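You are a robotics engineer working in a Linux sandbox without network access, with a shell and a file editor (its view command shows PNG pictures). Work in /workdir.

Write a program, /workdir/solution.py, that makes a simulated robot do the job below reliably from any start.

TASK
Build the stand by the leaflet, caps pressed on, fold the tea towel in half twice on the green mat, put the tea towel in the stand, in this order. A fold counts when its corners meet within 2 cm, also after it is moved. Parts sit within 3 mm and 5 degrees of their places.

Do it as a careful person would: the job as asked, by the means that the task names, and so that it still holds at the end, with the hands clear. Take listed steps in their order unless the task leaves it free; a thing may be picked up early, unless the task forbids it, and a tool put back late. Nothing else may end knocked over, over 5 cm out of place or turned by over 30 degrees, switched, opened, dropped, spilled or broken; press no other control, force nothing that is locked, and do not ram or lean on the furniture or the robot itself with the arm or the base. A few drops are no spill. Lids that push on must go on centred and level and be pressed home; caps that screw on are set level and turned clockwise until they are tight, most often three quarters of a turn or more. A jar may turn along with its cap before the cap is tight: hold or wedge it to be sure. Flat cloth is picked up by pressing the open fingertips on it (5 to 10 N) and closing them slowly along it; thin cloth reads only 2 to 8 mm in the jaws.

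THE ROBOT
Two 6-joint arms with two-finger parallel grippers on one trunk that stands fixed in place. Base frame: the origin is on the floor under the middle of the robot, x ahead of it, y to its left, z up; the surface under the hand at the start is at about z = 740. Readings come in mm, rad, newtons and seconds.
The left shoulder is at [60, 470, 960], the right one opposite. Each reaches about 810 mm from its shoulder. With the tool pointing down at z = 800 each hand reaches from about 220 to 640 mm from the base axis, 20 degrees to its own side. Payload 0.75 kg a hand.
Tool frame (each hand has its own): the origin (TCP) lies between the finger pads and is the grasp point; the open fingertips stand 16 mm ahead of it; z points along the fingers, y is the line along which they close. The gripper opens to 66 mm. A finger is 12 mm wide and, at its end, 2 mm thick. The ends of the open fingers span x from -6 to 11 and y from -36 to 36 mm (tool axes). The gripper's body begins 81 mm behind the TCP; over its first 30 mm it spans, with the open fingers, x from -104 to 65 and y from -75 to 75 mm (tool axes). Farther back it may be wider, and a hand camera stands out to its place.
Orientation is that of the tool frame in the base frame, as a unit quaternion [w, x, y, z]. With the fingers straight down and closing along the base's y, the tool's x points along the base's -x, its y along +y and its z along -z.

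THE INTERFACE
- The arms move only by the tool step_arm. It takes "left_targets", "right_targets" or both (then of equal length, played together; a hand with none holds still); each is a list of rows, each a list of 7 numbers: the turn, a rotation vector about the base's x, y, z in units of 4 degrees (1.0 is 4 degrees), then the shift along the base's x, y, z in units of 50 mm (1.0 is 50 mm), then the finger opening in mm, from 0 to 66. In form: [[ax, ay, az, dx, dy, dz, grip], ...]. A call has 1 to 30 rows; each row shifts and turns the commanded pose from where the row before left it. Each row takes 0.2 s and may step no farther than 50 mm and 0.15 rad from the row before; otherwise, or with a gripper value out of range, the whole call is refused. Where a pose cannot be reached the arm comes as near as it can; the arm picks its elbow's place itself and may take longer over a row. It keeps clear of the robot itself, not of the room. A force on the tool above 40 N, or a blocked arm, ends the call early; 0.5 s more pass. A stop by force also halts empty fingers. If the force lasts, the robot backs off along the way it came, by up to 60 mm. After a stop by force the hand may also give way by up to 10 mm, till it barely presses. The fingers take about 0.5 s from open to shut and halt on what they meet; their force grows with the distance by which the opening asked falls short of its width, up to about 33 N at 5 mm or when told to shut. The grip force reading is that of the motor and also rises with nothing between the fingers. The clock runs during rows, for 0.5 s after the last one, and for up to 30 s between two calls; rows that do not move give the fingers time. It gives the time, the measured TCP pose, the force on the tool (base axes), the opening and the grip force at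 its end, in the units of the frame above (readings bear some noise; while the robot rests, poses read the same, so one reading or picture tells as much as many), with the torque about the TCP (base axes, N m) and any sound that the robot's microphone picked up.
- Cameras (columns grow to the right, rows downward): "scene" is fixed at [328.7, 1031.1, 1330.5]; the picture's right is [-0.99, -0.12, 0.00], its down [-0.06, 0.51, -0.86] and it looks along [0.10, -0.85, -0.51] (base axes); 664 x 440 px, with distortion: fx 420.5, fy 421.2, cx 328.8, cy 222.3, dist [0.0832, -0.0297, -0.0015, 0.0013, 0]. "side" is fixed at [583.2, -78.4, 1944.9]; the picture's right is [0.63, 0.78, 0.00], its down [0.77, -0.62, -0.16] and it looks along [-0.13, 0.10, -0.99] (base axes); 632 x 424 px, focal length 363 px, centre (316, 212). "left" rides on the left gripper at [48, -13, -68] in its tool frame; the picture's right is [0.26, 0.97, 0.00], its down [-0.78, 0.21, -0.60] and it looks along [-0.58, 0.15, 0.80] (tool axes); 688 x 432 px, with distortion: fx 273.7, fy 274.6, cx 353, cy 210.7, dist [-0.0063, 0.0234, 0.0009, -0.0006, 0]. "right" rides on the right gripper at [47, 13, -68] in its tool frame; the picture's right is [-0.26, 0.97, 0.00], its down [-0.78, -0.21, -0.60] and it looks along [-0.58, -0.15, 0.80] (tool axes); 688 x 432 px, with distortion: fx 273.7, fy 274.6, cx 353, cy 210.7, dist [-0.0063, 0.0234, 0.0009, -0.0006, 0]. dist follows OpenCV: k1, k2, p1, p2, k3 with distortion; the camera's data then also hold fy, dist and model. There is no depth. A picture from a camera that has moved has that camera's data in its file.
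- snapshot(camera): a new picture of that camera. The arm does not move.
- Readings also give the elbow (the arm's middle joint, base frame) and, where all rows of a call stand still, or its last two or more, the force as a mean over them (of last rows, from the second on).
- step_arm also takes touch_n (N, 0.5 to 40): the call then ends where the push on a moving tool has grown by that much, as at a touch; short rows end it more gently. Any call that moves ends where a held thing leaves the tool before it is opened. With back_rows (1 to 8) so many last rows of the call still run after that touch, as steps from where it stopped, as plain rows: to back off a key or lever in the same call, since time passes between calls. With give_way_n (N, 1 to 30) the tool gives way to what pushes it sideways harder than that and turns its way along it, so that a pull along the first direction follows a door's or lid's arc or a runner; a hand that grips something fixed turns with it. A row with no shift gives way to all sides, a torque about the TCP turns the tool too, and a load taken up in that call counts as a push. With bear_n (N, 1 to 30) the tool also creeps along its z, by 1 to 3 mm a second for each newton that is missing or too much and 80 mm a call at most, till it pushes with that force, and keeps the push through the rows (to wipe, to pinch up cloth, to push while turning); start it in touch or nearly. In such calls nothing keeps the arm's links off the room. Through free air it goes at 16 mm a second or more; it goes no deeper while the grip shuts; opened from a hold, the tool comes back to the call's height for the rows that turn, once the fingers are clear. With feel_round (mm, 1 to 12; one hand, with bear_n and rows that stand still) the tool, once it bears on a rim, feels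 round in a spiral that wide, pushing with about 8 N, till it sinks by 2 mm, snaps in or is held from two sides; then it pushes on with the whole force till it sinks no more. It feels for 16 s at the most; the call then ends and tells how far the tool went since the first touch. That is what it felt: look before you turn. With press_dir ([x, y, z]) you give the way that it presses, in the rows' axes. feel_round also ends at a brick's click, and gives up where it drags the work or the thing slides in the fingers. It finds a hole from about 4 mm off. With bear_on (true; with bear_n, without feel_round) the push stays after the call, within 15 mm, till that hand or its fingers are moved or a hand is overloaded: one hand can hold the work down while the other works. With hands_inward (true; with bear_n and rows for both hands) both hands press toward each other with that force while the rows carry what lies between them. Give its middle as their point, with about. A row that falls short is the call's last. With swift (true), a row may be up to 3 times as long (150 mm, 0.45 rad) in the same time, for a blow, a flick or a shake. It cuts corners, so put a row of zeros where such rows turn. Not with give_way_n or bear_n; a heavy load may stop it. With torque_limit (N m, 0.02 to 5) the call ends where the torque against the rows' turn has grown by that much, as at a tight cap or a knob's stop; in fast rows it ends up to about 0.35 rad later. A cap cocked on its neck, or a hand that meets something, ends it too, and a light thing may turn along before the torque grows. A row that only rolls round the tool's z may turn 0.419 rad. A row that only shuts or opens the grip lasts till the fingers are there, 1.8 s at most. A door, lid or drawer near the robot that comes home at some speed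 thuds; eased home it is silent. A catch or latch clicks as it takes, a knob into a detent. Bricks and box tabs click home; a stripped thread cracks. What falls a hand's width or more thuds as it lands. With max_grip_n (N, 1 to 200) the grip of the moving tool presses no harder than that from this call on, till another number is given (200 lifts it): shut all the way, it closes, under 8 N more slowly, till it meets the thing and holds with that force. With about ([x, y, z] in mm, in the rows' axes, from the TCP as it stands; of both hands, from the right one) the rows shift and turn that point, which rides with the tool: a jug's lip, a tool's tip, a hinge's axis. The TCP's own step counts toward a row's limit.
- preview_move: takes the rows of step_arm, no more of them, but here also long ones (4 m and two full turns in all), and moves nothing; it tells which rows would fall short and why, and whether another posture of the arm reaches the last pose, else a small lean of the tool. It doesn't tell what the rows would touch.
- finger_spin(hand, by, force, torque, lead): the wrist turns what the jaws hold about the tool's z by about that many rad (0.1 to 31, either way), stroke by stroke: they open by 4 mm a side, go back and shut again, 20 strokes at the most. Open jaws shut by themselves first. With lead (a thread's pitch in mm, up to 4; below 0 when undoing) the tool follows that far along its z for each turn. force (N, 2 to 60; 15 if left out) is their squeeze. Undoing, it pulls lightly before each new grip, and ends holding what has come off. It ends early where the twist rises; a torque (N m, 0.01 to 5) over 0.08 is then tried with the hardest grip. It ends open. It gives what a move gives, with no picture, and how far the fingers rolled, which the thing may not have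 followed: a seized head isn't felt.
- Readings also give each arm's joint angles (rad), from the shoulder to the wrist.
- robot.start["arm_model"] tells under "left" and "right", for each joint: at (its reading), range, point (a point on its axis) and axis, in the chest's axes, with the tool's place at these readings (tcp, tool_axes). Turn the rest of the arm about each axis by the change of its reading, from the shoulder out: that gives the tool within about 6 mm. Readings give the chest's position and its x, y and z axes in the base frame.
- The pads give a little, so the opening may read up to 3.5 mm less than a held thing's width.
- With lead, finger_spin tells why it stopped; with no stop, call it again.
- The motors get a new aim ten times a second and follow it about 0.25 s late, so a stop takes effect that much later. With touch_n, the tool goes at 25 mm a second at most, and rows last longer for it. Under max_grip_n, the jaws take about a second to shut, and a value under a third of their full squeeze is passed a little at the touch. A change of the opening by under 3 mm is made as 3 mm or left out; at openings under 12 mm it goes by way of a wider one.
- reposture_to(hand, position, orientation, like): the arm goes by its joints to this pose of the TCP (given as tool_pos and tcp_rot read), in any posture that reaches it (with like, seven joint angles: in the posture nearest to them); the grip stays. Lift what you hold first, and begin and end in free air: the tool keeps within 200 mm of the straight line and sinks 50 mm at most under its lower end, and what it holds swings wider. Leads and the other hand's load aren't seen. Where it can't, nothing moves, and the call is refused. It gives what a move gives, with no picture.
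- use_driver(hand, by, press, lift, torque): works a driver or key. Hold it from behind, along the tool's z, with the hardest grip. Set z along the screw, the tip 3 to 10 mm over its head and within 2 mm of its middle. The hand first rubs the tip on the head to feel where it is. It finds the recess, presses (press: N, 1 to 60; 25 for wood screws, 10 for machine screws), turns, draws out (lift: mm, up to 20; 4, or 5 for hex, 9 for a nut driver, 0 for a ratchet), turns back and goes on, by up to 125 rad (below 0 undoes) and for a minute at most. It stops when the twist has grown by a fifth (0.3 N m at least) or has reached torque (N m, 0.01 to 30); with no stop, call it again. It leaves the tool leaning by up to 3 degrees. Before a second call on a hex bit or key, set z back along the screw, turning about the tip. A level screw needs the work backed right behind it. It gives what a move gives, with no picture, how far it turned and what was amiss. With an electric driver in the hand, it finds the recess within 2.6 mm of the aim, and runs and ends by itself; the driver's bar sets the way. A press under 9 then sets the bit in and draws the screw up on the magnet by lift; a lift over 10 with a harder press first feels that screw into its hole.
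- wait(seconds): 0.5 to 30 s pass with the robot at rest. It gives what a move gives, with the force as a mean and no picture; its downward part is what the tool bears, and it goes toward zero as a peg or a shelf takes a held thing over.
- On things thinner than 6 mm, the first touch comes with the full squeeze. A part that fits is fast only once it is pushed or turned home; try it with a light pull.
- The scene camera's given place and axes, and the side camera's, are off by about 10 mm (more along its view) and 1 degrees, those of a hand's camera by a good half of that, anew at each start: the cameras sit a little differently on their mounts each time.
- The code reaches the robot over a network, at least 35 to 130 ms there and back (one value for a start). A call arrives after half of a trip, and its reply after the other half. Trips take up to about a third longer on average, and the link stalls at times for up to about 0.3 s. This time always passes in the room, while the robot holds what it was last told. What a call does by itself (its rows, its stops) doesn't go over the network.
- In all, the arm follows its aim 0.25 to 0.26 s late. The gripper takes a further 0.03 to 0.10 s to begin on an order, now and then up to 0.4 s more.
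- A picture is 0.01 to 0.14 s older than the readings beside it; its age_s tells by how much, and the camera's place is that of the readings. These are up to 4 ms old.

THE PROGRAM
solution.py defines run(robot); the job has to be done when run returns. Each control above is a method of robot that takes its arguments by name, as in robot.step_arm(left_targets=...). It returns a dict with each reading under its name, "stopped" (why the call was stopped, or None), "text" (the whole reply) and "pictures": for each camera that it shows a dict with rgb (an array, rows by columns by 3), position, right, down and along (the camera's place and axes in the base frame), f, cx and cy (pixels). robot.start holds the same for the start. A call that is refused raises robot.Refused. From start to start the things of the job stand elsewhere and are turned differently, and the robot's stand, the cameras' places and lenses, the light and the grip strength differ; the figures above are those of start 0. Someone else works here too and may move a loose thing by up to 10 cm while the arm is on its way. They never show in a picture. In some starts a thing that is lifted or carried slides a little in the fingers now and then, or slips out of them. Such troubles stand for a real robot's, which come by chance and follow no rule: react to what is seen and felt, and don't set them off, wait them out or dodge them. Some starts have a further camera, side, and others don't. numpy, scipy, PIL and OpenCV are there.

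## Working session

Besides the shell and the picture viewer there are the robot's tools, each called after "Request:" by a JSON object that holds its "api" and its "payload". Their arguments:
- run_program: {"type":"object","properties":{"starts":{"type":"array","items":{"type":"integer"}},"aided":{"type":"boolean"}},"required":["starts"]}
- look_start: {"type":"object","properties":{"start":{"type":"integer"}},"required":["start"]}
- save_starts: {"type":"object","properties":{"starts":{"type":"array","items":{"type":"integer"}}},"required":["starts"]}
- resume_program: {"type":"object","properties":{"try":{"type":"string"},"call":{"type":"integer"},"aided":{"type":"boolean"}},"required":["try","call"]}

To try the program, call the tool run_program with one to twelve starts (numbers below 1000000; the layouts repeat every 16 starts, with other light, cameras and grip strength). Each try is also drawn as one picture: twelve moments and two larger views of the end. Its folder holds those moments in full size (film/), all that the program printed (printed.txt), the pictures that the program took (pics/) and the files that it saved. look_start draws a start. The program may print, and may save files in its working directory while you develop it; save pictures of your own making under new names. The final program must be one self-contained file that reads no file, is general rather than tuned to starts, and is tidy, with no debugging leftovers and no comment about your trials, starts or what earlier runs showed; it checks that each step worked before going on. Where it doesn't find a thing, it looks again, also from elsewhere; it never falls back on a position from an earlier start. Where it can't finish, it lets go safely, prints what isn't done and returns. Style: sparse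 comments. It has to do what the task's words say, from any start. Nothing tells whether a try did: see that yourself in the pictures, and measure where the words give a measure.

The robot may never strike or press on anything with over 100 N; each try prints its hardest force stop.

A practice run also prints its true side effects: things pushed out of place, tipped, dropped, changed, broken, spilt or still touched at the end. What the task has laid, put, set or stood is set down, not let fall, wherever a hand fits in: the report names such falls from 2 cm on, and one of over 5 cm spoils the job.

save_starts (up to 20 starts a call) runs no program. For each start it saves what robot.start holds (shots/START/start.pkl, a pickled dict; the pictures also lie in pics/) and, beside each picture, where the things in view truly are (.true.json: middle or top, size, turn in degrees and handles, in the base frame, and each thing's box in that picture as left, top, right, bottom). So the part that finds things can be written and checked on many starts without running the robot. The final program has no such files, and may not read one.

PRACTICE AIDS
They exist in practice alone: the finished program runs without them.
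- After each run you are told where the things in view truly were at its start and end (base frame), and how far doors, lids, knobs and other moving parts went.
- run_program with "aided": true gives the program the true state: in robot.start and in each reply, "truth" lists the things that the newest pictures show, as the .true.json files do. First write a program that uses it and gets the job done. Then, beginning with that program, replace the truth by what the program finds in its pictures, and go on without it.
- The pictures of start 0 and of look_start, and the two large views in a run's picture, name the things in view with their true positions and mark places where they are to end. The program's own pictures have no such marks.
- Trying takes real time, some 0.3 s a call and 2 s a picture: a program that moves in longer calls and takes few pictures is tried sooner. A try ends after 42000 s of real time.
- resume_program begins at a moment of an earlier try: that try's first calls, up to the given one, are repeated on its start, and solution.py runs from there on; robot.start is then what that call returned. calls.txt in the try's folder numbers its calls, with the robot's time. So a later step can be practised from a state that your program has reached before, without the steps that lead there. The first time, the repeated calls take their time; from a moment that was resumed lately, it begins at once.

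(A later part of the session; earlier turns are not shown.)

View /workdir/view/a.png

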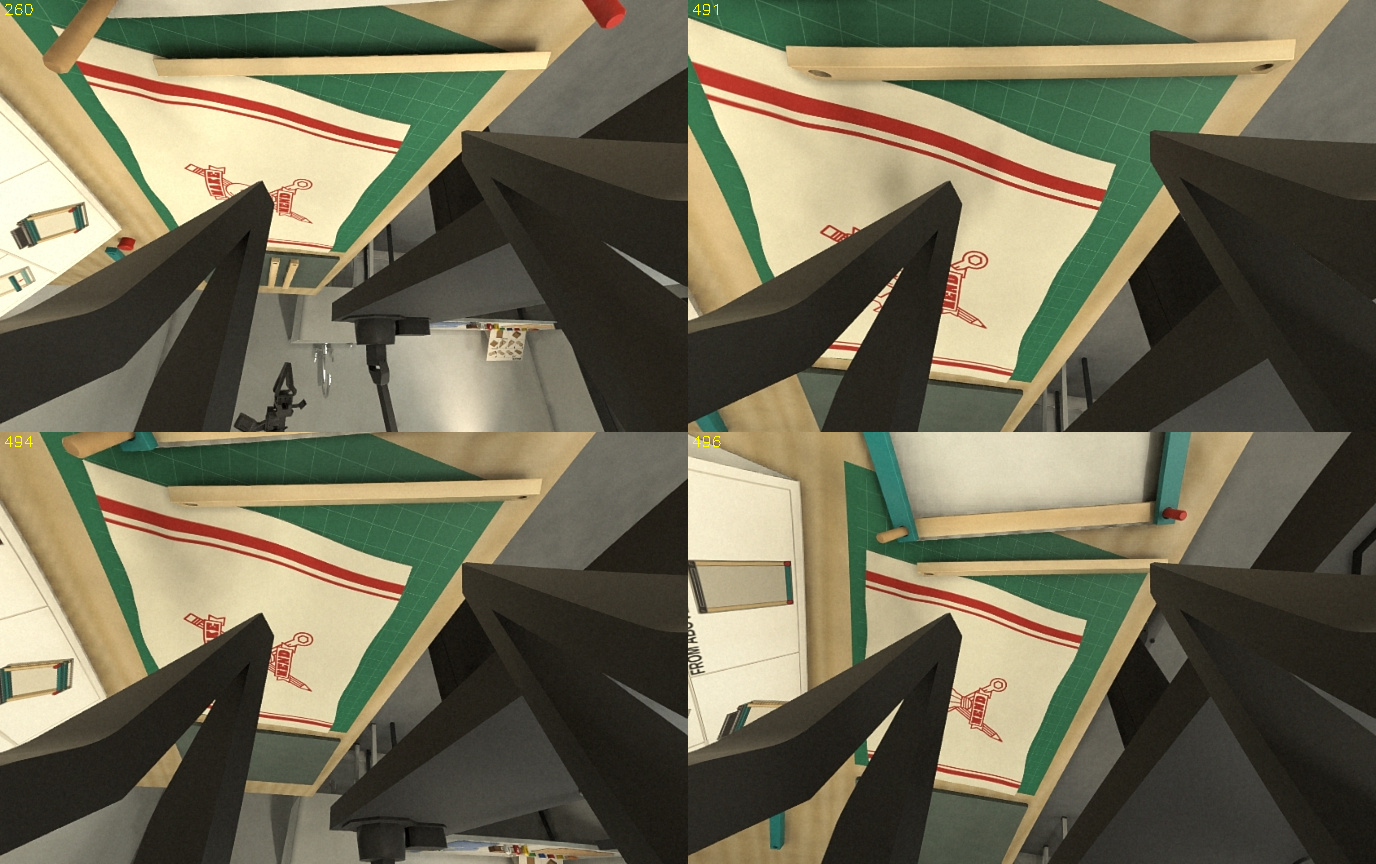

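```bash
cd /workdir/dev; cat > t97.py <<'EOF'
from lib import *
r=sys.argv[1]; a,b=map(int,sys.argv[2:4])
S=[s for s in shots(r) if a<=s.n<=b and s.arm.name==(sys.argv[4] if len(sys.argv)>4 else s.arm.name)]
for s in S: print(s.n,s.tag,[(t['name'][:5],t['centre'],t['yaw']) for t in s.truth if 'centre' in t and t['centre'][1]<-150 and t['name'][:3] not in ('tea','pri')])
grid([s.rgb for s in S][:6],cols=2,labels=[s.n for s in S],scale=0.8)
EOF
python3 t97.py 138_start216 412 470 right | cut -c1-200
```

```text
418 ref [('stand', [428.0, -387.0, 779.0], -70.0)]
420 check [('stand', [428.0, -387.0, 779.0], -70.0), ('long ', [306.0, -367.0, 891.0], -157.0)]
424 hover [('stand', [428.0, -387.0, 779.0], -70.0), ('long ', [462.0, -478.0, 829.0], -160.0)]
427 engaged [('stand', [427.0, -387.0, 779.0], -70.0), ('long ', [460.0, -478.0, 817.0], -161.0)]
430 engaged [('stand', [427.0, -387.0, 779.0], -70.0), ('long ', [461.0, -478.0, 806.0], -161.0)]
459 survey [('stand', [426.0, -387.0, 779.0], -70.0), ('long ', [461.0, -478.0, 795.0], -161.0)]
461 survey [('stand', [426.0, -387.0, 779.0], -70.0), ('long ', [461.0, -478.0, 795.0], -161.0)]
463 survey [('stand', [426.0, -387.0, 779.0], -70.0), ('long ', [461.0, -478.0, 795.0], -161.0)]
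465 survey [('stand', [426.0, -387.0, 779.0], -70.0), ('long ', [461.0, -478.0, 795.0], -161.0)]
467 survey [('stand', [426.0, -387.0, 779.0], -70.0), ('long ', [461.0, -478.0, 795.0], -161.0)]
470 bar [('stand', [426.0, -387.0, 779.0], -70.0), ('long ', [461.0, -478.0, 795.0], -161.0)]
```

View /workdir/view/a.png

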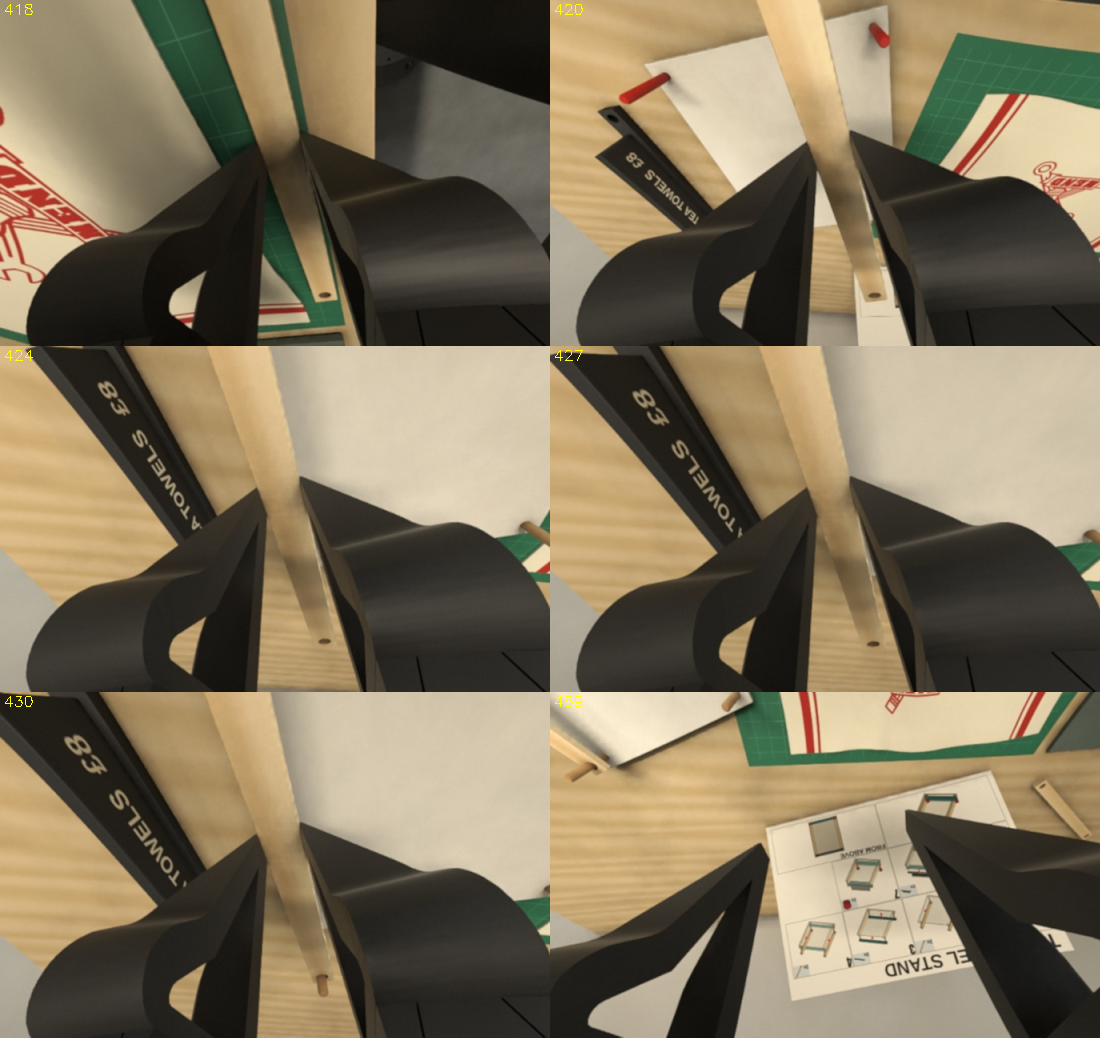

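```bash
cd /workdir/dev; cat > t98.py <<'EOF'
from lib import *
import os,re
from multiprocessing import Pool
sol.say=lambda *a: None
def one(r):
    S=shots(r,'stand'); out=[]
    for _,n,pose,k in records(r,'stand'):
        Q=[s for s in S if s.n<=n][-2:]
        for j in (k-1,k):
            if not 0<=j<9: continue
            bar,spot=LEAFLET[j]
            share=share_of(bar.colour, spine(bar,pose@spot),Q); _,sup=fit(bar.shape,pose@spot,Q,np.array([1,1,1,.1,.1,.3]))
            out.append((j,j<k,sup,share))
    return out
R=[os.path.basename(d) for d in glob.glob('/workdir/runs/138*') if '216' not in d]
with Pool(2) as p: O=np.array(sum(p.map(one,R),[]))
for j in range(9):
    a,b=(O[(O[:,0]==j)&(O[:,1]==t)] for t in (1,0))
    f=lambda v:np.percentile(v,[0,50,100])
    print(j,'there',f(a[:,2]),f(a[:,3]),'not',f(b[:,2]),f(b[:,3]))
EOF
time python3 t98.py; for d in ../runs/138*; do echo -n "$(grep -c '^HELD' $d/log.txt)/$(grep -c ^SLID $d/log.txt) "; done
```

```text
0 there [0.71 0.8  0.86] [0.93 1.   1.  ] not [0.12 0.16 0.19] [0. 0. 0.]
1 there [0.71 0.88 0.89] [1. 1. 1.] not [0.4  0.44 0.55] [0.02 0.02 0.02]
2 there [0.65 0.77 0.84] [0.99 1.   1.  ] not [0.4  0.53 0.56] [0. 0. 0.]
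3 there [0.68 0.81 0.89] [1. 1. 1.] not [0.24 0.31 0.38] [0. 0. 0.]
4 there [0.76 0.82 0.86] [1. 1. 1.] not [0.23 0.26 0.37] [0.91 0.94 0.98]
5 there [0.8  0.87 0.91] [1. 1. 1.] not [0.34 0.47 0.63] [0.53 0.57 0.67]
6 there [0.63 0.74 0.81] [1. 1. 1.] not [0.22 0.26 0.28] [0.43 0.44 0.44]
7 there [0.71 0.82 0.86] [1. 1. 1.] not [0.12 0.4  0.59] [0.57 0.68 0.84]
8 there [0.35 0.65 0.76] [0.64 0.76 1.  ] not [0.36 0.4  0.43] [0.   0.   0.01]
10/1 16/0 10/0 10/0 14/2 13/0 7/1 20/10 10/1 10/0 9/0 16/1 
real	0m11.206s
user	0m19.877s
sys	0m0.689s
```

```bash
cd /workdir; f() { grep -v -E "settle|shot|      home|PEEK|pivot|tipped|HELD|check " runs/138_start$1/log.txt | grep -B$3 -A$4 "TROUBLE $2" | cut -c1-170; echo; }; f 211 187 4 5; f 217 207 4 4; f 220 211 4 4; f 217 571 5 5;  f 208 619 4 6; f 218 649 14 22
```

```text
BAR long slat [279.68 446.39 749.21] 90.28 0.98 3
TAKE left long slat 16.8 [ 1.18  2.38 20.48] [-0.  0.]
BAR long slat [273.16  13.96 739.87] 90.1 0.99 1
TAKE right long slat 0.0 [ 6.74 -4.51 27.65] [-0.  0.]
TROUBLE 187 the right hand missed a long slat | add take_to_mount take
SLATS l(322,445,749)0.99 l(365,446,749)0.99 l(408,446,748)0.99 s(450,486,749)0.97 s(493,486,749)0.97 s(536,486,749)0.95 l(264,-37,740)0.93 s(615,515,745)0.86 [456.26 289.
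BAR long slat [264.72 -36.34 740.05] -89.23 0.98 1
TAKE right long slat 16.8 [-0.61 -0.18 19.01] [-0.  0.]
BAR long slat [276.84   6.05 739.82] 89.97 0.98 1
TAKE right long slat 16.8 [-0.83 -1.22 19.03] [-0.  0.]

BAR long slat [377.93 389.56 749.12] -93.4 0.99 3
TAKE left long slat 16.7 [-0.44  3.38 18.66] [-0.  0.]
BAR long slat [322.79  -1.65 740.72] 89.58 0.99 1
TAKE right long slat 0.0 [ 6.13 -4.7  26.89] [-0.  0.]
TROUBLE 207 the right hand missed a long slat | add take_to_mount take
SLATS l(464,383,749)0.99 l(422,386,749)0.98 s(595,416,750)0.95 s(509,421,749)0.95 s(752,356,741)0.90 s(638,413,750)0.89 l(313,-52,739)0.79 [547.65 350.15 757.   640.57 23
BAR long slat [313.16 -51.79 740.67] 89.2 0.98 1
TAKE right long slat 16.7 [ 0.21 -1.66 19.85] [-0.  0.]
BAR long slat [322.54  -6.57 741.08] -90.3 0.99 1

BAR long slat [392.94 343.69 750.25] -82.72 0.99 3
TAKE left long slat 16.9 [ 0.64  2.6  20.56] [-0.  0.]
BAR long slat [323.16 -20.59 740.81] -89.8 0.99 1
TAKE right long slat 0.0 [ 2.56  0.61 15.91] [-0.  0.]
TROUBLE 211 the right hand missed a long slat | add take_to_mount take
SLATS l(478,353,750)0.98 l(436,348,749)0.97 s(558,404,750)0.95 s(515,399,750)0.95 s(600,409,750)0.94 l(303,34,739)0.93 s(683,383,747)0.81 [577.78 231.91 757.   653.92 226
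BAR long slat [303.59  35.55 739.99] 88.23 0.98 1
TAKE left long slat 16.9 [-0.59  0.35 19.83] [-0.  0.]
BAR long slat [324.59 -20.83 741.06] -89.92 0.99 1

BAR short slat [752.58 357.56 741.45] 102.77 0.94 1
DRAG [752.58 357.56 741.45] [-48.76 -11.05  -0.  ] [1.45 0.86 5.56] [-2.6  1.8  9.2]
BAR short slat [703.82 346.51 741.45] 102.77 0.0 0
BAR short slat [703.82 346.51 741.45] 102.77 0.0 0
BAR short slat [703.82 346.51 741.45] 102.77 0.0 0
TROUBLE 571 a short slat is not where it was | add pass_slat measure
SLATS s(712,330,742)0.45 [547.72 350.33 757.   640.61 233.25 757.  ]
BAR short slat [394.12 -27.52 742.13] 89.05 0.92 1
TAKE right short slat 16.9 [-0.48 -2.68 18.55] [-0.  0.]
PECK short slat 0 [-8.16 -6.52] 0.59 [-0.17  0.23 -0.22  0.23] [-0.22  0.27 -1.38  0.27] [ 1.9 -0.4  1.1]
SEAT [ 0.05 -0.76] [-1.4 -0.8  8.6] [-0.12  0.12 -0.36]

CHECKPOINT part 9 of the stand 600 t 1041.5
   cap [0.96 0.91 0.87 0.83 0.88 0.85 0.85 0.87] [0.99 0.89 0.87 0.83 0.87 0.85 0.85 0.87]
CAP [516.53 293.37 757.6 ] [0. 0. 1.] 0.96
TAKE cap 22.6 [-0.95  0.61 10.8 ] [-0.  0.]
TROUBLE 619 a cap is not where it was | add_cap set_cap upright_cap measure_cap
   SOUND 626 heard: thud
SLATS [331.94 472.28 757.   630.67 306.74 757.  ]
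   cap [0.95 0.92 0.88 0.81 0.88 0.88 0.85 0.88] [0.98 0.9  0.9  0.81 0.86 0.86 0.85 0.9 ]
CAP [630.99 306.15 755.05] [0. 0. 1.] 0.95
TAKE cap 22.1 [-0.27  1.52 12.34] [-2.  0.]
   cap [0.94 0.9  0.83 0.88 0.88 0.86 0.88 0.88] [0.97 0.88 0.83 0.88 0.88 0.86 0.87 0.87]

STUB [-1.   0.1  0. ] 0.93 in hand [-1.87  0.93 -0.12] 0.95
   touch [0.15 0.79 0.12] [0.3 0.4 2.5]
CAPSUNK 15.4 [  1.47 -14.03  -6.77] 22.3 None
   cap [0.85 0.83 0.75 0.79 0.79 0.78 0.78 0.78] [0.89 0.81 0.73 0.79 0.79 0.8  0.8  0.78]
CAP [ 315.62 -525.1   806.35] [0. 0. 1.] 0.85
CAPPED [  2.09 -13.95   0.15] 0.85
   press 5 [-3.62  1.98 -2.91] [0.08 0.6  0.35] [-0.4 -0.4  2.1]
   press 8 [-5.53  2.5  -3.83] [0.05 0.84 0.31] [1.  0.2 1.7]
   press 12 [-6.91  2.51 -5.14] [0.17 1.41 0.15] [ 0.3 -0.5  1.8]
   press 16 [-8.84  3.97 -6.69] [0.44 1.62 0.2 ] [-0.5 -0.2  1.2]
   press 20 [-9.36  3.63 -3.02] [0.39 1.63 0.28] [-6.6  0.2 27.1]
   STOP stopped in row 3 (right hand): the force on the tool passed its limit at 43 N (the readings are from after the stop); the commanded pose is now the measured one [
   press 25 [-0.99 -0.55 -0.11] [ 0.02  0.23 -0.23] [-0.9 -0.2 -0.6]
PROUD -18.75
TROUBLE 649 a cap is not home | add_cap
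   cap [0.87 0.85 0.78 0.79 0.79 0.8  0.81 0.8 ] [0.91 0.83 0.76 0.79 0.79 0.82 0.83 0.8 ]
CAP [ 310.04 -530.6   806.8 ] [0. 0. 1.] 0.87
CAPPED [ -3.49 -19.44   0.6 ] 0.87
SLATS l(614,16,730)0.32 [ 309.51 -555.37  757.    653.79  336.54  757.    889.57  -96.49  757.  ]
   cap [0.94 0.91 0.87 0.87 0.87 0.87 0.85 0.87] [0.97 0.89 0.86 0.86 0.88 0.88 0.88 0.86]
CAP [655.4  336.14 749.95] [0. 0. 1.] 0.94
TAKE cap 22.3 [ 0.26 -2.16 12.95] [-6.  0.]
   cap [0.94 0.91 0.83 0.87 0.87 0.86 0.87 0.87] [0.98 0.89 0.83 0.88 0.88 0.86 0.86 0.86]
CAP [279.54  -4.48 750.4 ] [0. 0. 1.] 0.94
TAKE cap 22.6 [-0.74 -0.4  11.08] [-0.  0.]
STAND [ 438.38 -406.1   752.41] 1.43 0.27938664 moved [-1.63  0.83 -0.1 ] [ 0.    0.   -0.42]
STAND [ 429.15 -419.52  751.62] 5.28 0.6961838 moved [-0.02 -0.17  0.42] [ 0.01 -0.   -0.11]
STUB [2. 0. 0.] 0.13 in hand [-0.19  0.55 -0.02] 0.96
TROUBLE 737 a cap or its dowel is not where it was | add_cap set_cap over_dowel
   cap [0.83 0.82 0.74 0.79 0.79 0.77 0.77 0.77] [0.87 0.8  0.72 0.79 0.79 0.79 0.79 0.77]
CAP [ 310.31 -530.9   806.5 ] [0. 0. 1.] 0.83
CAPPED [1.39 0.18 1.38] 0.83
   press 5 [-0.94  1.27 -0.09] [ 0.13  0.02 -0.23] [-1.3  0.7 13.2]
   press 8 [-0.74  1.27 -0.1 ] [ 0.13  0.02 -0.12] [-2.1  0.  16.9]
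   press 12 [-0.74  1.33 -0.19] [ 0.11 -0.09 -0.12] [-1.3  0.2 21.7]
   SOUND 773 heard: snap
   press 16 [-1.11  1.24 -0.7 ] [ 0.24  0.11 -0.13] [-0.7 -1.1 19. ]
```

```bash
cd /workdir; grep -h -E "^CAPSUNK|touch" runs/138*/log.txt | paste - - | sed 's/ None//; s/  */ /g' | cut -c1-110; grep -h "^CAPPED" runs/138*/log.txt | awk '{printf "%s ", $NF}'; echo; grep -A14 "TAKE cap 22.6 \[-0.95" runs/138_start208/log.txt | cut -c1-150; sed -n 607,627p runs/138_start208/calls.txt | paste -sd' '
```

```text
 touch [-0.27 0.58 1.5 ] [1. 0.5 1.5]	CAPSUNK 3.0 [ 0.98 0.27 -9.51] 22.7 stopped in row 3 (right hand): it sa
 touch [-0.25 -0.82 1.72] [0.2 0. 3.3]	CAPSUNK 3.7 [ 1.28 1.31 -8.43] 22.7 stopped in row 3 (right hand): it s
 touch [-0.38 -0.26 0.47] [ 0.5 -0.8 1.3]	CAPSUNK 3.1 [ 0.38 0.16 -9.15] 22.6 stopped in row 3 (right hand): i
 touch [ 0.15 -0.03 1.56] [1.1 0.2 1.6]	CAPSUNK 3.0 [ 0.28 -0.02 -8.45] 22.6 stopped in row 3 (right hand): it
 touch [-0.08 0.23 0.98] [1.2 0.3 1.4]	CAPSUNK 17.5 [ 1.78 -9.21 -8.81] 22.5
 touch [-0.22 0.13 0.31] [0.8 0.2 1.7]	CAPSUNK 17.5 [ 0.57 0.62 -8.03] 22.5
 touch [ 0.32 -0.12 1.85] [0.6 0.9 0.8]	CAPSUNK 3.2 [ 0.9 0.65 -10.87] 21.3 stopped in row 3 (right hand): it 
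 touch [ 0.54 -0.15 -0.2 ] [1.2 1.1 1.4]	CAPSUNK 17.6 [ 1.01 0.17 -9.6 ] 20.3
 touch [-0.97 0.11 1.77] [-0.6 0.6 2.7]	CAPSUNK 8.7 [ 1.42 -0.71 -7.93] 22.5 stopped in row 3 (right hand): it
 touch [ 0.24 -0.29 0.68] [0.7 0.7 1.4]	CAPSUNK 3.2 [ 1.78 0.39 -11.96] 21.3 stopped in row 3 (right hand): it
 touch [ 0.55 -0.5 -0.02] [1.1 0.1 1.9]	CAPSUNK 6.9 [ 0.66 0.44 -13.01] 21.4 stopped in row 3 (right hand): it
 touch [0.22 0.85 1.78] [0.4 0.8 2.6]	CAPSUNK 3.1 [ 0.3 0.54 -11.78] 21.4 stopped in row 3 (right hand): it sa
 touch [0.15 0.46 1.46] [-0.3 0.2 1.6]	CAPSUNK 17.9 [ 1.62 0.04 -9.88] 21.9
 touch [0.76 0.12 0.56] [1.2 0.5 1.3]	CAPSUNK 18.1 [ 2.25 0.14 -9.07] 22.4
 touch [0.15 0.79 0.12] [0.3 0.4 2.5]	CAPSUNK 15.4 [ 1.47 -14.03 -6.77] 22.3
 touch [-0.81 0.2 0.39] [-0.4 1.2 2.9]	CAPSUNK 17.9 [ 0.66 0.26 -8.12] 22.6
 touch [-1.12 0.11 0.72] [ 0.9 -0.7 1. ]	CAPSUNK 6.4 [-1.49 0.87 -6.91] 22.6 stopped in row 3 (right hand): it
 touch [0.02 0.24 0.65] [-0.4 1.2 4.8]	CAPSUNK 17.9 [ 0.52 0.36 -7.22] 22.6
 touch [-0.27 -0.73 1.13] [ 0.8 -0.2 2.9]	CAPSUNK 3.7 [ 1.3 -0.52 -9.3 ] 22.6 stopped in row 3 (right hand): i
 touch [0.47 0.15 1.21] [ 1.6 -0.2 2.4]	CAPSUNK 3.1 [ 0.65 -0.61 -8.32] 22.6 stopped in row 3 (right hand): it
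0.85 0.84 0.86 0.85 0.84 0.82 0.85 0.84 0.84 0.86 0.85 0.84 0.86 0.86 0.85 0.87 0.83 0.82 0.87 0.84 0.87 0.83 
TAKE cap 22.6 [-0.95  0.61 10.8 ] [-0.  0.]
   shot 619 right cap t 1073.1 [333.4   19.49 833.39]
TROUBLE 619 a cap is not where it was | add_cap set_cap upright_cap measure_cap
PEEK 620 trouble [[353,228,741],[359,-173,741],[633,-179,741],[628,218,741]] gaps [275,-10,0] [274,-6,0]
   shot 625 right cap t 1081.1 [ 365.88 -428.9   890.  ]
   SOUND 626 heard: thud
   shot 627 left survey t 1083.0 [ 309.96  419.36 1044.24]
   shot 629 left survey t 1085.0 [ 420.25  329.57 1044.56]
   shot 631 left survey t 1087.1 [ 529.67  432.04 1044.74]
   shot 633 left survey t 1089.0 [ 585.52  355.19 1038.71]
   shot 635 left survey t 1090.6 [ 638.72  403.32 1019.25]
   shot 637 left survey t 1093.2 [ 533.21  168.16 1034.84]
   shot 639 left survey t 1095.1 [ 444.51  129.85 1043.81]
   shot 641 left survey t 1097.1 [ 295.46  129.5  1046.17]
   shot 644 right survey t 1103.6 [ 533.73 -171.1  1031.59]
607 1050.6 s step_arm 608 1053.6 s step_arm 609 1054.8 s step_arm 610 1055.8 s step_arm 611 1056.7 s step_arm 612 1060.3 s step_arm 613 1061.3 s step_arm 614 1062.2 s step_arm 615 1063.2 s step_arm 616 1064.4 s step_arm 617 1068.8 s step_arm 618 1073.1 s step_arm 619 1073.2 s snapshot 620 1073.3 s snapshot 621 1074.1 s reposture_to 622 1074.9 s step_arm 623 1079.3 s step_arm 624 1081.1 s step_arm 625 1081.2 s snapshot 626 1083.0 s step_arm 627 1083.0 s snapshot
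```

```bash
cd /workdir/dev; cat > t99.py <<'EOF'
from lib import *
r='138_start208'
P_=[e for e in records(r,'peek') if e[1]=='trouble']
S=[s for s in shots(r) if s.n in (619,627)]
for s in S: print(s.n,[(t['centre']) for t in s.truth if t['name']=='dowel cap'])
for e in records(r,'step'):
    if 611<=e[1]<=617: a=Arm(e[2][0][0],start(0)); print(e[1],e[2][0][0],a.fk(e[2][0][2])[:3,3],e[2][0][3])
grid([P_[0][3]]+[s.rgb for s in S],cols=3,scale=0.7)
EOF
python3 t99.py
```

```text
619 [[329.0, 473.0, 968.0], [628.0, 310.0, 758.0]]
627 [[329.0, 473.0, 758.0], [628.0, 310.0, 758.0]]
611 left [513.4 295.6 769.1] [-0.1  0.2  1.8]
612 left [327.1  13.6 779. ] [-0.5  1.2  0.8]
613 left [327.   12.9 764.1] [-0.9  1.5  1.2]
614 left [327.3  12.3 762.1] [ 0.5 -1.   0.6]
615 left [327.1  12.  761.9] [ 0.3 -0.1  0.6]
616 left [328.3  12.2 793.6] [ 0.7 -0.8 -3.3]
617 left [335.6 475.1 977.6] [-0.6 -1.8 -2.1]
```

View /workdir/view/a.png

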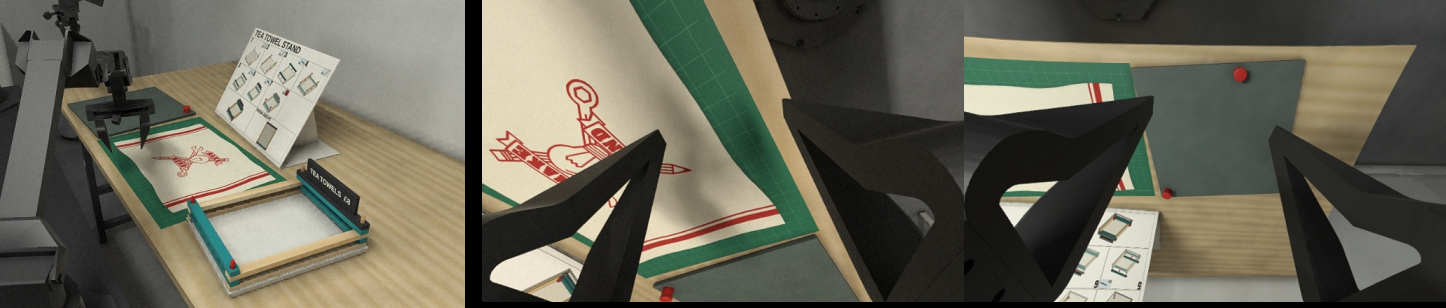

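```bash
cd /workdir; grep -h -E "^(CLOSED|SCOOP3)" runs/138*/log.txt | paste - - | sed 's/  */ /g' | cut -c1-170; grep -v -E "settle|shot|      home" runs/138_start208/log.txt | awk '/CHECKPOINT the first/{p=1} p{print} /CHECKPOINT matching/{exit}' | cut -c1-190
```

```text
CLOSED [ 484.77 -164.5 741. ] 35.0 0.61 moved [-8.5 24.5]	SCOOP3 [ 1.8 0.1 -0.6 14.4 -2.72 0.16 -1.89]
CLOSED [ 389.56 -281.17 741. ] 39.6 0.72 moved [2.47 0.63]	SCOOP3 [ 3.5 0.3 -0.3 10.3 -2.74 -0.71 -1.79]
CLOSED [ 373.72 -138.61 741. ] 39.5 0.75 moved [-9.32 22.84]	SCOOP3 [ 1.5 0. 0.7 14.2 1.61 -2.57 0.01]
CLOSED [ 375.66 -140.84 741. ] 39.5 0.7 moved [-9.09 19.85]	SCOOP3 [ 0.2 0.3 0.9 12.8 2.01 -1.31 -0.2 ]
CLOSED [ 393.9 -148.44 741. ] 38.0 0.76 moved [1.31 3.57]	SCOOP3 [ 0. -1.3 -1. 13.2 0.29 -2.72 0.05]
CLOSED [ 389.82 -150.25 741. ] 36.5 0.74 moved [-2.62 4.43]	SCOOP3 [ 2. -0.2 -0.6 14.1 0.62 -2.26 0.14]
CLOSED [ 389.03 -150.62 741. ] 36.5 0.76 moved [-3.62 4.41]	SCOOP3 [ 2.2 -0.6 -0.2 14.7 -1.36 -0.76 -0.08]
CLOSED [ 401.83 -139.87 741. ] 36.5 0.8 moved [-15.16 25.11]	SCOOP3 [ 1.6 3.2 -0.2 15.6 3.42 -2.71 -0.41]
CLOSED [ 503.27 -308.78 741. ] 38.0 0.67 moved [2.37 2.63]	SCOOP3 [ 1.5 -1.1 -0.1 14.8 -0.17 -3.78 -0.91]
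CLOSED [ 384.54 -165.37 741. ] 48.65 0.77 moved [-0.38 -1.53]	SCOOP3 [ 4.1 0.2 0.4 10.7 2.23 -4.68 -2.27]
CLOSED [ 443.93 -223.94 741. ] 45.36 0.62 moved [-0.59 3.49]	SCOOP3 [ 1.9 1.5 0.5 12.6 -0.75 -0.85 -0.91]
CLOSED [ 406.44 -251.55 741. ] 43.48 0.8 moved [1.38 1.61]	SCOOP3 [ 1.6 -0.8 -1.2 14.3 -2.51 -2.23 -0.41]
CLOSED [ 429.11 -304.33 741. ] 43.99 0.8 moved [-5.54 1.36]	SCOOP3 [ 1.8 0.9 -2.5 12.4 -1.6 -0.1 -2.05]
CLOSED [ 408.24 -171.57 741. ] 35.0 0.67 moved [-3.5 1.5]	SCOOP3 [ 1.8 -0.6 -0.8 12.6 0.32 -3.68 -1.1 ]
CHECKPOINT the first fold 874 t 1450.6
END right [ 450.29 -190.08  741.  ] [ 311.13 -190.92  741.  ] 139.17 -89.65 0.84
PEEK 877 end [[455,212,741],[435,-188,741],[448,-185,742],[458,208,742]] gaps [3,-4,1] [13,3,1]
PRESSED [-1.06  0.5   5.82] tilt 0.83
   STOP stopped in row 13 (right hand): the held thing left the tool; the commanded pose is now the measured one []
SCOOP 6.0 [ 2.2  -2.4  -2.8   2.2   0.14 -0.79 -1.84]
PEEK 891 scooped [[455,212,741],[432,-175,741],[432,-161,758],[458,208,743]] gaps [3,-4,2] [0,14,17]
PRESSED [-0.33  0.77  0.13] tilt 1.06
SCOOP 6.0 [ 4.3  -2.2  -3.9   1.9  -0.89 -2.81 -1.54]
PEEK 904 scooped [[455,212,741],[412,-159,744],[427,-146,784],[458,208,743]] gaps [3,-4,2] [15,13,40]
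END left [315.57  93.14 741.  ] [457.44  98.33 741.  ] 141.97 -267.9 0.78
PEEK 909 end [[452,100,741],[420,-125,851],[447,-95,880],[455,95,743]] gaps [3,-5,2] [27,30,29]
OPEN left [455.9   98.66] 2.1 0.89 -2.0 short 3.5
PEEK 912 jog [[452,100,741],[420,-125,851],[447,-95,880],[455,95,743]] gaps [3,-5,2] [27,30,29]
FAR [286.2   -7.53   0.  ] 1.75 4.3
PEEK 920 low [[452,100,741],[432,21,753],[439,73,780],[455,96,743]] gaps [3,-4,2] [7,52,27] second [20,79,-12] [16,23,-37] worst 82
PEEK 925 opened [[452,100,741],[443,19,753],[451,73,765],[455,96,743]] gaps [3,-4,2] [8,54,12] second [9,81,-12] [4,23,-22] worst 82
PEEK 928 left [[452,100,741],[443,19,752],[451,73,766],[455,96,743]] gaps [3,-4,2] [8,54,14] second [9,81,-11] [4,23,-23] worst 82
CHECKPOINT the second fold 928 t 1527.0
STROKE [ 2.63 -0.49 -0.95] [-0.47 -0.91 -1.29]
PEEK 935 combed [[453,101,741],[449,83,747],[433,118,741],[456,97,742]] gaps [3,-4,1] [-16,35,-6] second [4,18,-6] [23,-21,1] worst 39
STROKE [ 4.02 -0.34  0.44] [-0.47 -1.01 -1.29]
PEEK 942 combed [[453,101,741],[453,83,748],[435,118,741],[456,97,742]] gaps [3,-4,1] [-18,35,-7] second [0,18,-7] [21,-21,1] worst 40
STROKE [ 2.92 -0.7   0.42] [-0.47 -1.01 -1.29]
PEEK 946 combed [[452,102,741],[453,83,747],[433,119,741],[456,97,743]] gaps [4,-5,2] [-20,36,-6] second [-1,19,-6] [23,-22,2] worst 42
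PEEK 953 done [[452,102,741],[453,82,747],[433,119,741],[456,97,743]] gaps [4,-5,2] [-20,37,-6] second [-1,20,-6] [23,-22,2] worst 42
CHECKPOINT smoothing the hem 954 t 1566.2
OPEN left [458.9   99.89] 2.1 0.68 16.0 short 34.5
PEEK 957 jog [[452,102,741],[453,82,747],[433,119,741],[456,97,743]] gaps [4,-5,2] [-20,37,-6] second [-1,20,-6] [23,-22,2] worst 42
   STOP stopped in row 9 (left hand): the held thing left the tool; the commanded pose is now the measured one []
   drag [3.21 8.75 0.  ]
   drag [3.06 8.32 0.  ]
JOG [-1.4  -3.57  1.43] 0.0 10.2
OPEN left [453.37 118.71] 2.1 0.65 20.0 short 24.5
PEEK 974 jog [[450,120,741],[451,117,749],[429,142,741],[451,119,742]] gaps [1,-1,1] [-22,25,-8] second [-1,3,-8] [22,-23,1] worst 34
   drag [ 2.77 13.56  0.  ]
   drag [2.54 4.71 0.  ]
JOG [-1.55 -1.32  2.16] 0.0 8.5
OPEN left [428.   160.86] 2.1 0.62 -4.0 short 21.5
PEEK 993 jog [[449,121,741],[447,139,741],[425,163,741],[451,120,742]] gaps [2,-1,1] [-22,24,0] second [2,-18,0] [26,-43,1] worst 50
   drag [1.06 1.67 0.  ]
   drag [1.06 1.67 0.  ]
JOG [-1.1  -1.68  1.13] 0.0 11.4
OPEN left [448.94 156.83] 2.1 0.67 7.0 short 9.5
PEEK 1008 jog [[449,121,741],[447,157,741],[426,167,741],[451,120,742]] gaps [2,-1,1] [-21,10,0] second [2,-36,0] [25,-47,1] worst 53
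PEEK 1012 jogged [[449,121,741],[447,157,741],[426,167,741],[451,120,742]] gaps [2,-1,1] [-21,10,0] second [2,-36,0] [25,-47,1] worst 53
CHECKPOINT matching the corners 1013 t 1643.8
```

```bash
cd /workdir; for d in runs/13[458]*; do grep -E "^PRESSED|^SCOOP |PEEK.*(scooped| low | done )" $d/log.txt | sed -E 's/PEEK [0-9]+ (scooped|low|done) .* gaps \[[^]]*\] (\[[^]]*\])/\1 \2/; s/SCOOP ([0-9]+).0 \[ *([0-9.]+).*/S\1 \2/; s/PRESSED \[.* ([-0-9.]+) *\] tilt/P \1/; s/worst.*//; s/second//' | paste -sd' ' | sed "s/^/${d:14} /" | grep P; done | sed -E 's/low (\[[^]]*\])  \[[^]]*\] \[[^]]*\]/low \1/' | cut -c1-220
```

```text
192 P -0.05 1.17 S6 4.5 scooped [19,2,1] low [17,2,5]  done [6,16,-4]  [18,17,-9] [12,-2,-3] 
193 P -0.12 0.98 S6 3.1 scooped [18,-2,0] low [14,-1,3]  done [4,16,-3]  [3,25,-8] [2,2,-2] 
194 P 1.39 1.03 S6 4.3 scooped [16,21,52] low [3,18,58] done [6,17,-13]  [16,16,-17] [14,-4,-3] 
196 P 0.48 0.79 S6 3.2 scooped [13,1,6] low [10,-3,8]  done [5,24,-1]  [10,25,-10] [4,-5,-7] 
195 P 1.25 1.14 S6 2.9 scooped [13,-1,2] low [11,-2,8]  done [14,12,1]  [6,17,-7] [-5,-3,-6] 
197 P 0.95 0.92 S6 3.9 scooped [24,3,7] low [19,5,3]  done [7,15,-4]  [-2,23,-10] [-4,4,-4] 
198 P 0.57 1.17 S6 3.6 scooped [17,0,7] low [15,-2,9]  done [2,24,-4]  [-12,32,-10] [-7,1,-4] 
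199 P 0.11 0.77 S6 3.1 scooped [24,-9,6] low [39,28,36]  done [26,3,-10]  [-6,29,-10] [-25,22,2] 
207 P 0.66 0.86 S6 3.4 scooped [17,0,2] low [13,-3,9]  done [6,16,-5]  [5,18,-10] [-2,-8,-3] 
210 P 0.09 0.99 S6 4.3 scooped [14,1,13] low [18,6,9]  done [12,6,0]  [-1,11,-6] [-3,3,-6] 
208 P 5.82 0.83 S6 2.2 scooped [0,14,17] P 0.13 1.06 S6 4.3 scooped [15,13,40] low [7,52,27]  done [-20,37,-6]  [-1,20,-6] [23,-22,2] 
209 P 0.15 0.94 S6 3.5 scooped [12,-1,10] low [13,2,11]  done [5,14,-3]  [-7,21,-9] [-8,-1,-4] 
211 P 1.49 1.03 S6 3. scooped [19,1,2] low [12,-1,4]  done [8,15,-4]  [5,15,-8] [-2,-9,-2] 
212 P 1.14 1.27 S6 3.4 scooped [15,-7,0] low [12,-6,1]  done [3,25,-5]  [-16,25,-9] [-7,-6,-4] 
213 P 0.33 0.95 S6 3.6 scooped [16,1,8] low [12,-1,18]  done [8,14,-4]  [-8,21,-9] [-10,1,-4] 
214 P -0.48 0.7 S6 3.1 scooped [7,-4,-2] low [7,-4,-3]  done [0,21,-4]  [-5,20,-8] [-1,-10,-2] 
217 P 0.74 0.98 S6 4.6 scooped [15,-6,4] low [16,-2,9]  done [6,14,-6]  [2,19,-11] [-3,-1,-2] 
218 P 0.97 1.06 S6 3.1 scooped [15,-2,7] low [12,-4,5]  done [4,18,-3]  [-6,23,-10] [-7,-2,-5] 
220 P -0.05 0.88 S6 5.5 scooped [15,-3,8] low [10,-6,16]  done [14,5,-15]  [12,2,-18] [-2,-5,-1] 
221 P 0.69 0.92 S6 3.1 scooped [19,-5,0] low [14,-5,1]  done [13,16,-4]  [5,13,-8] [-6,-12,-2] 
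```

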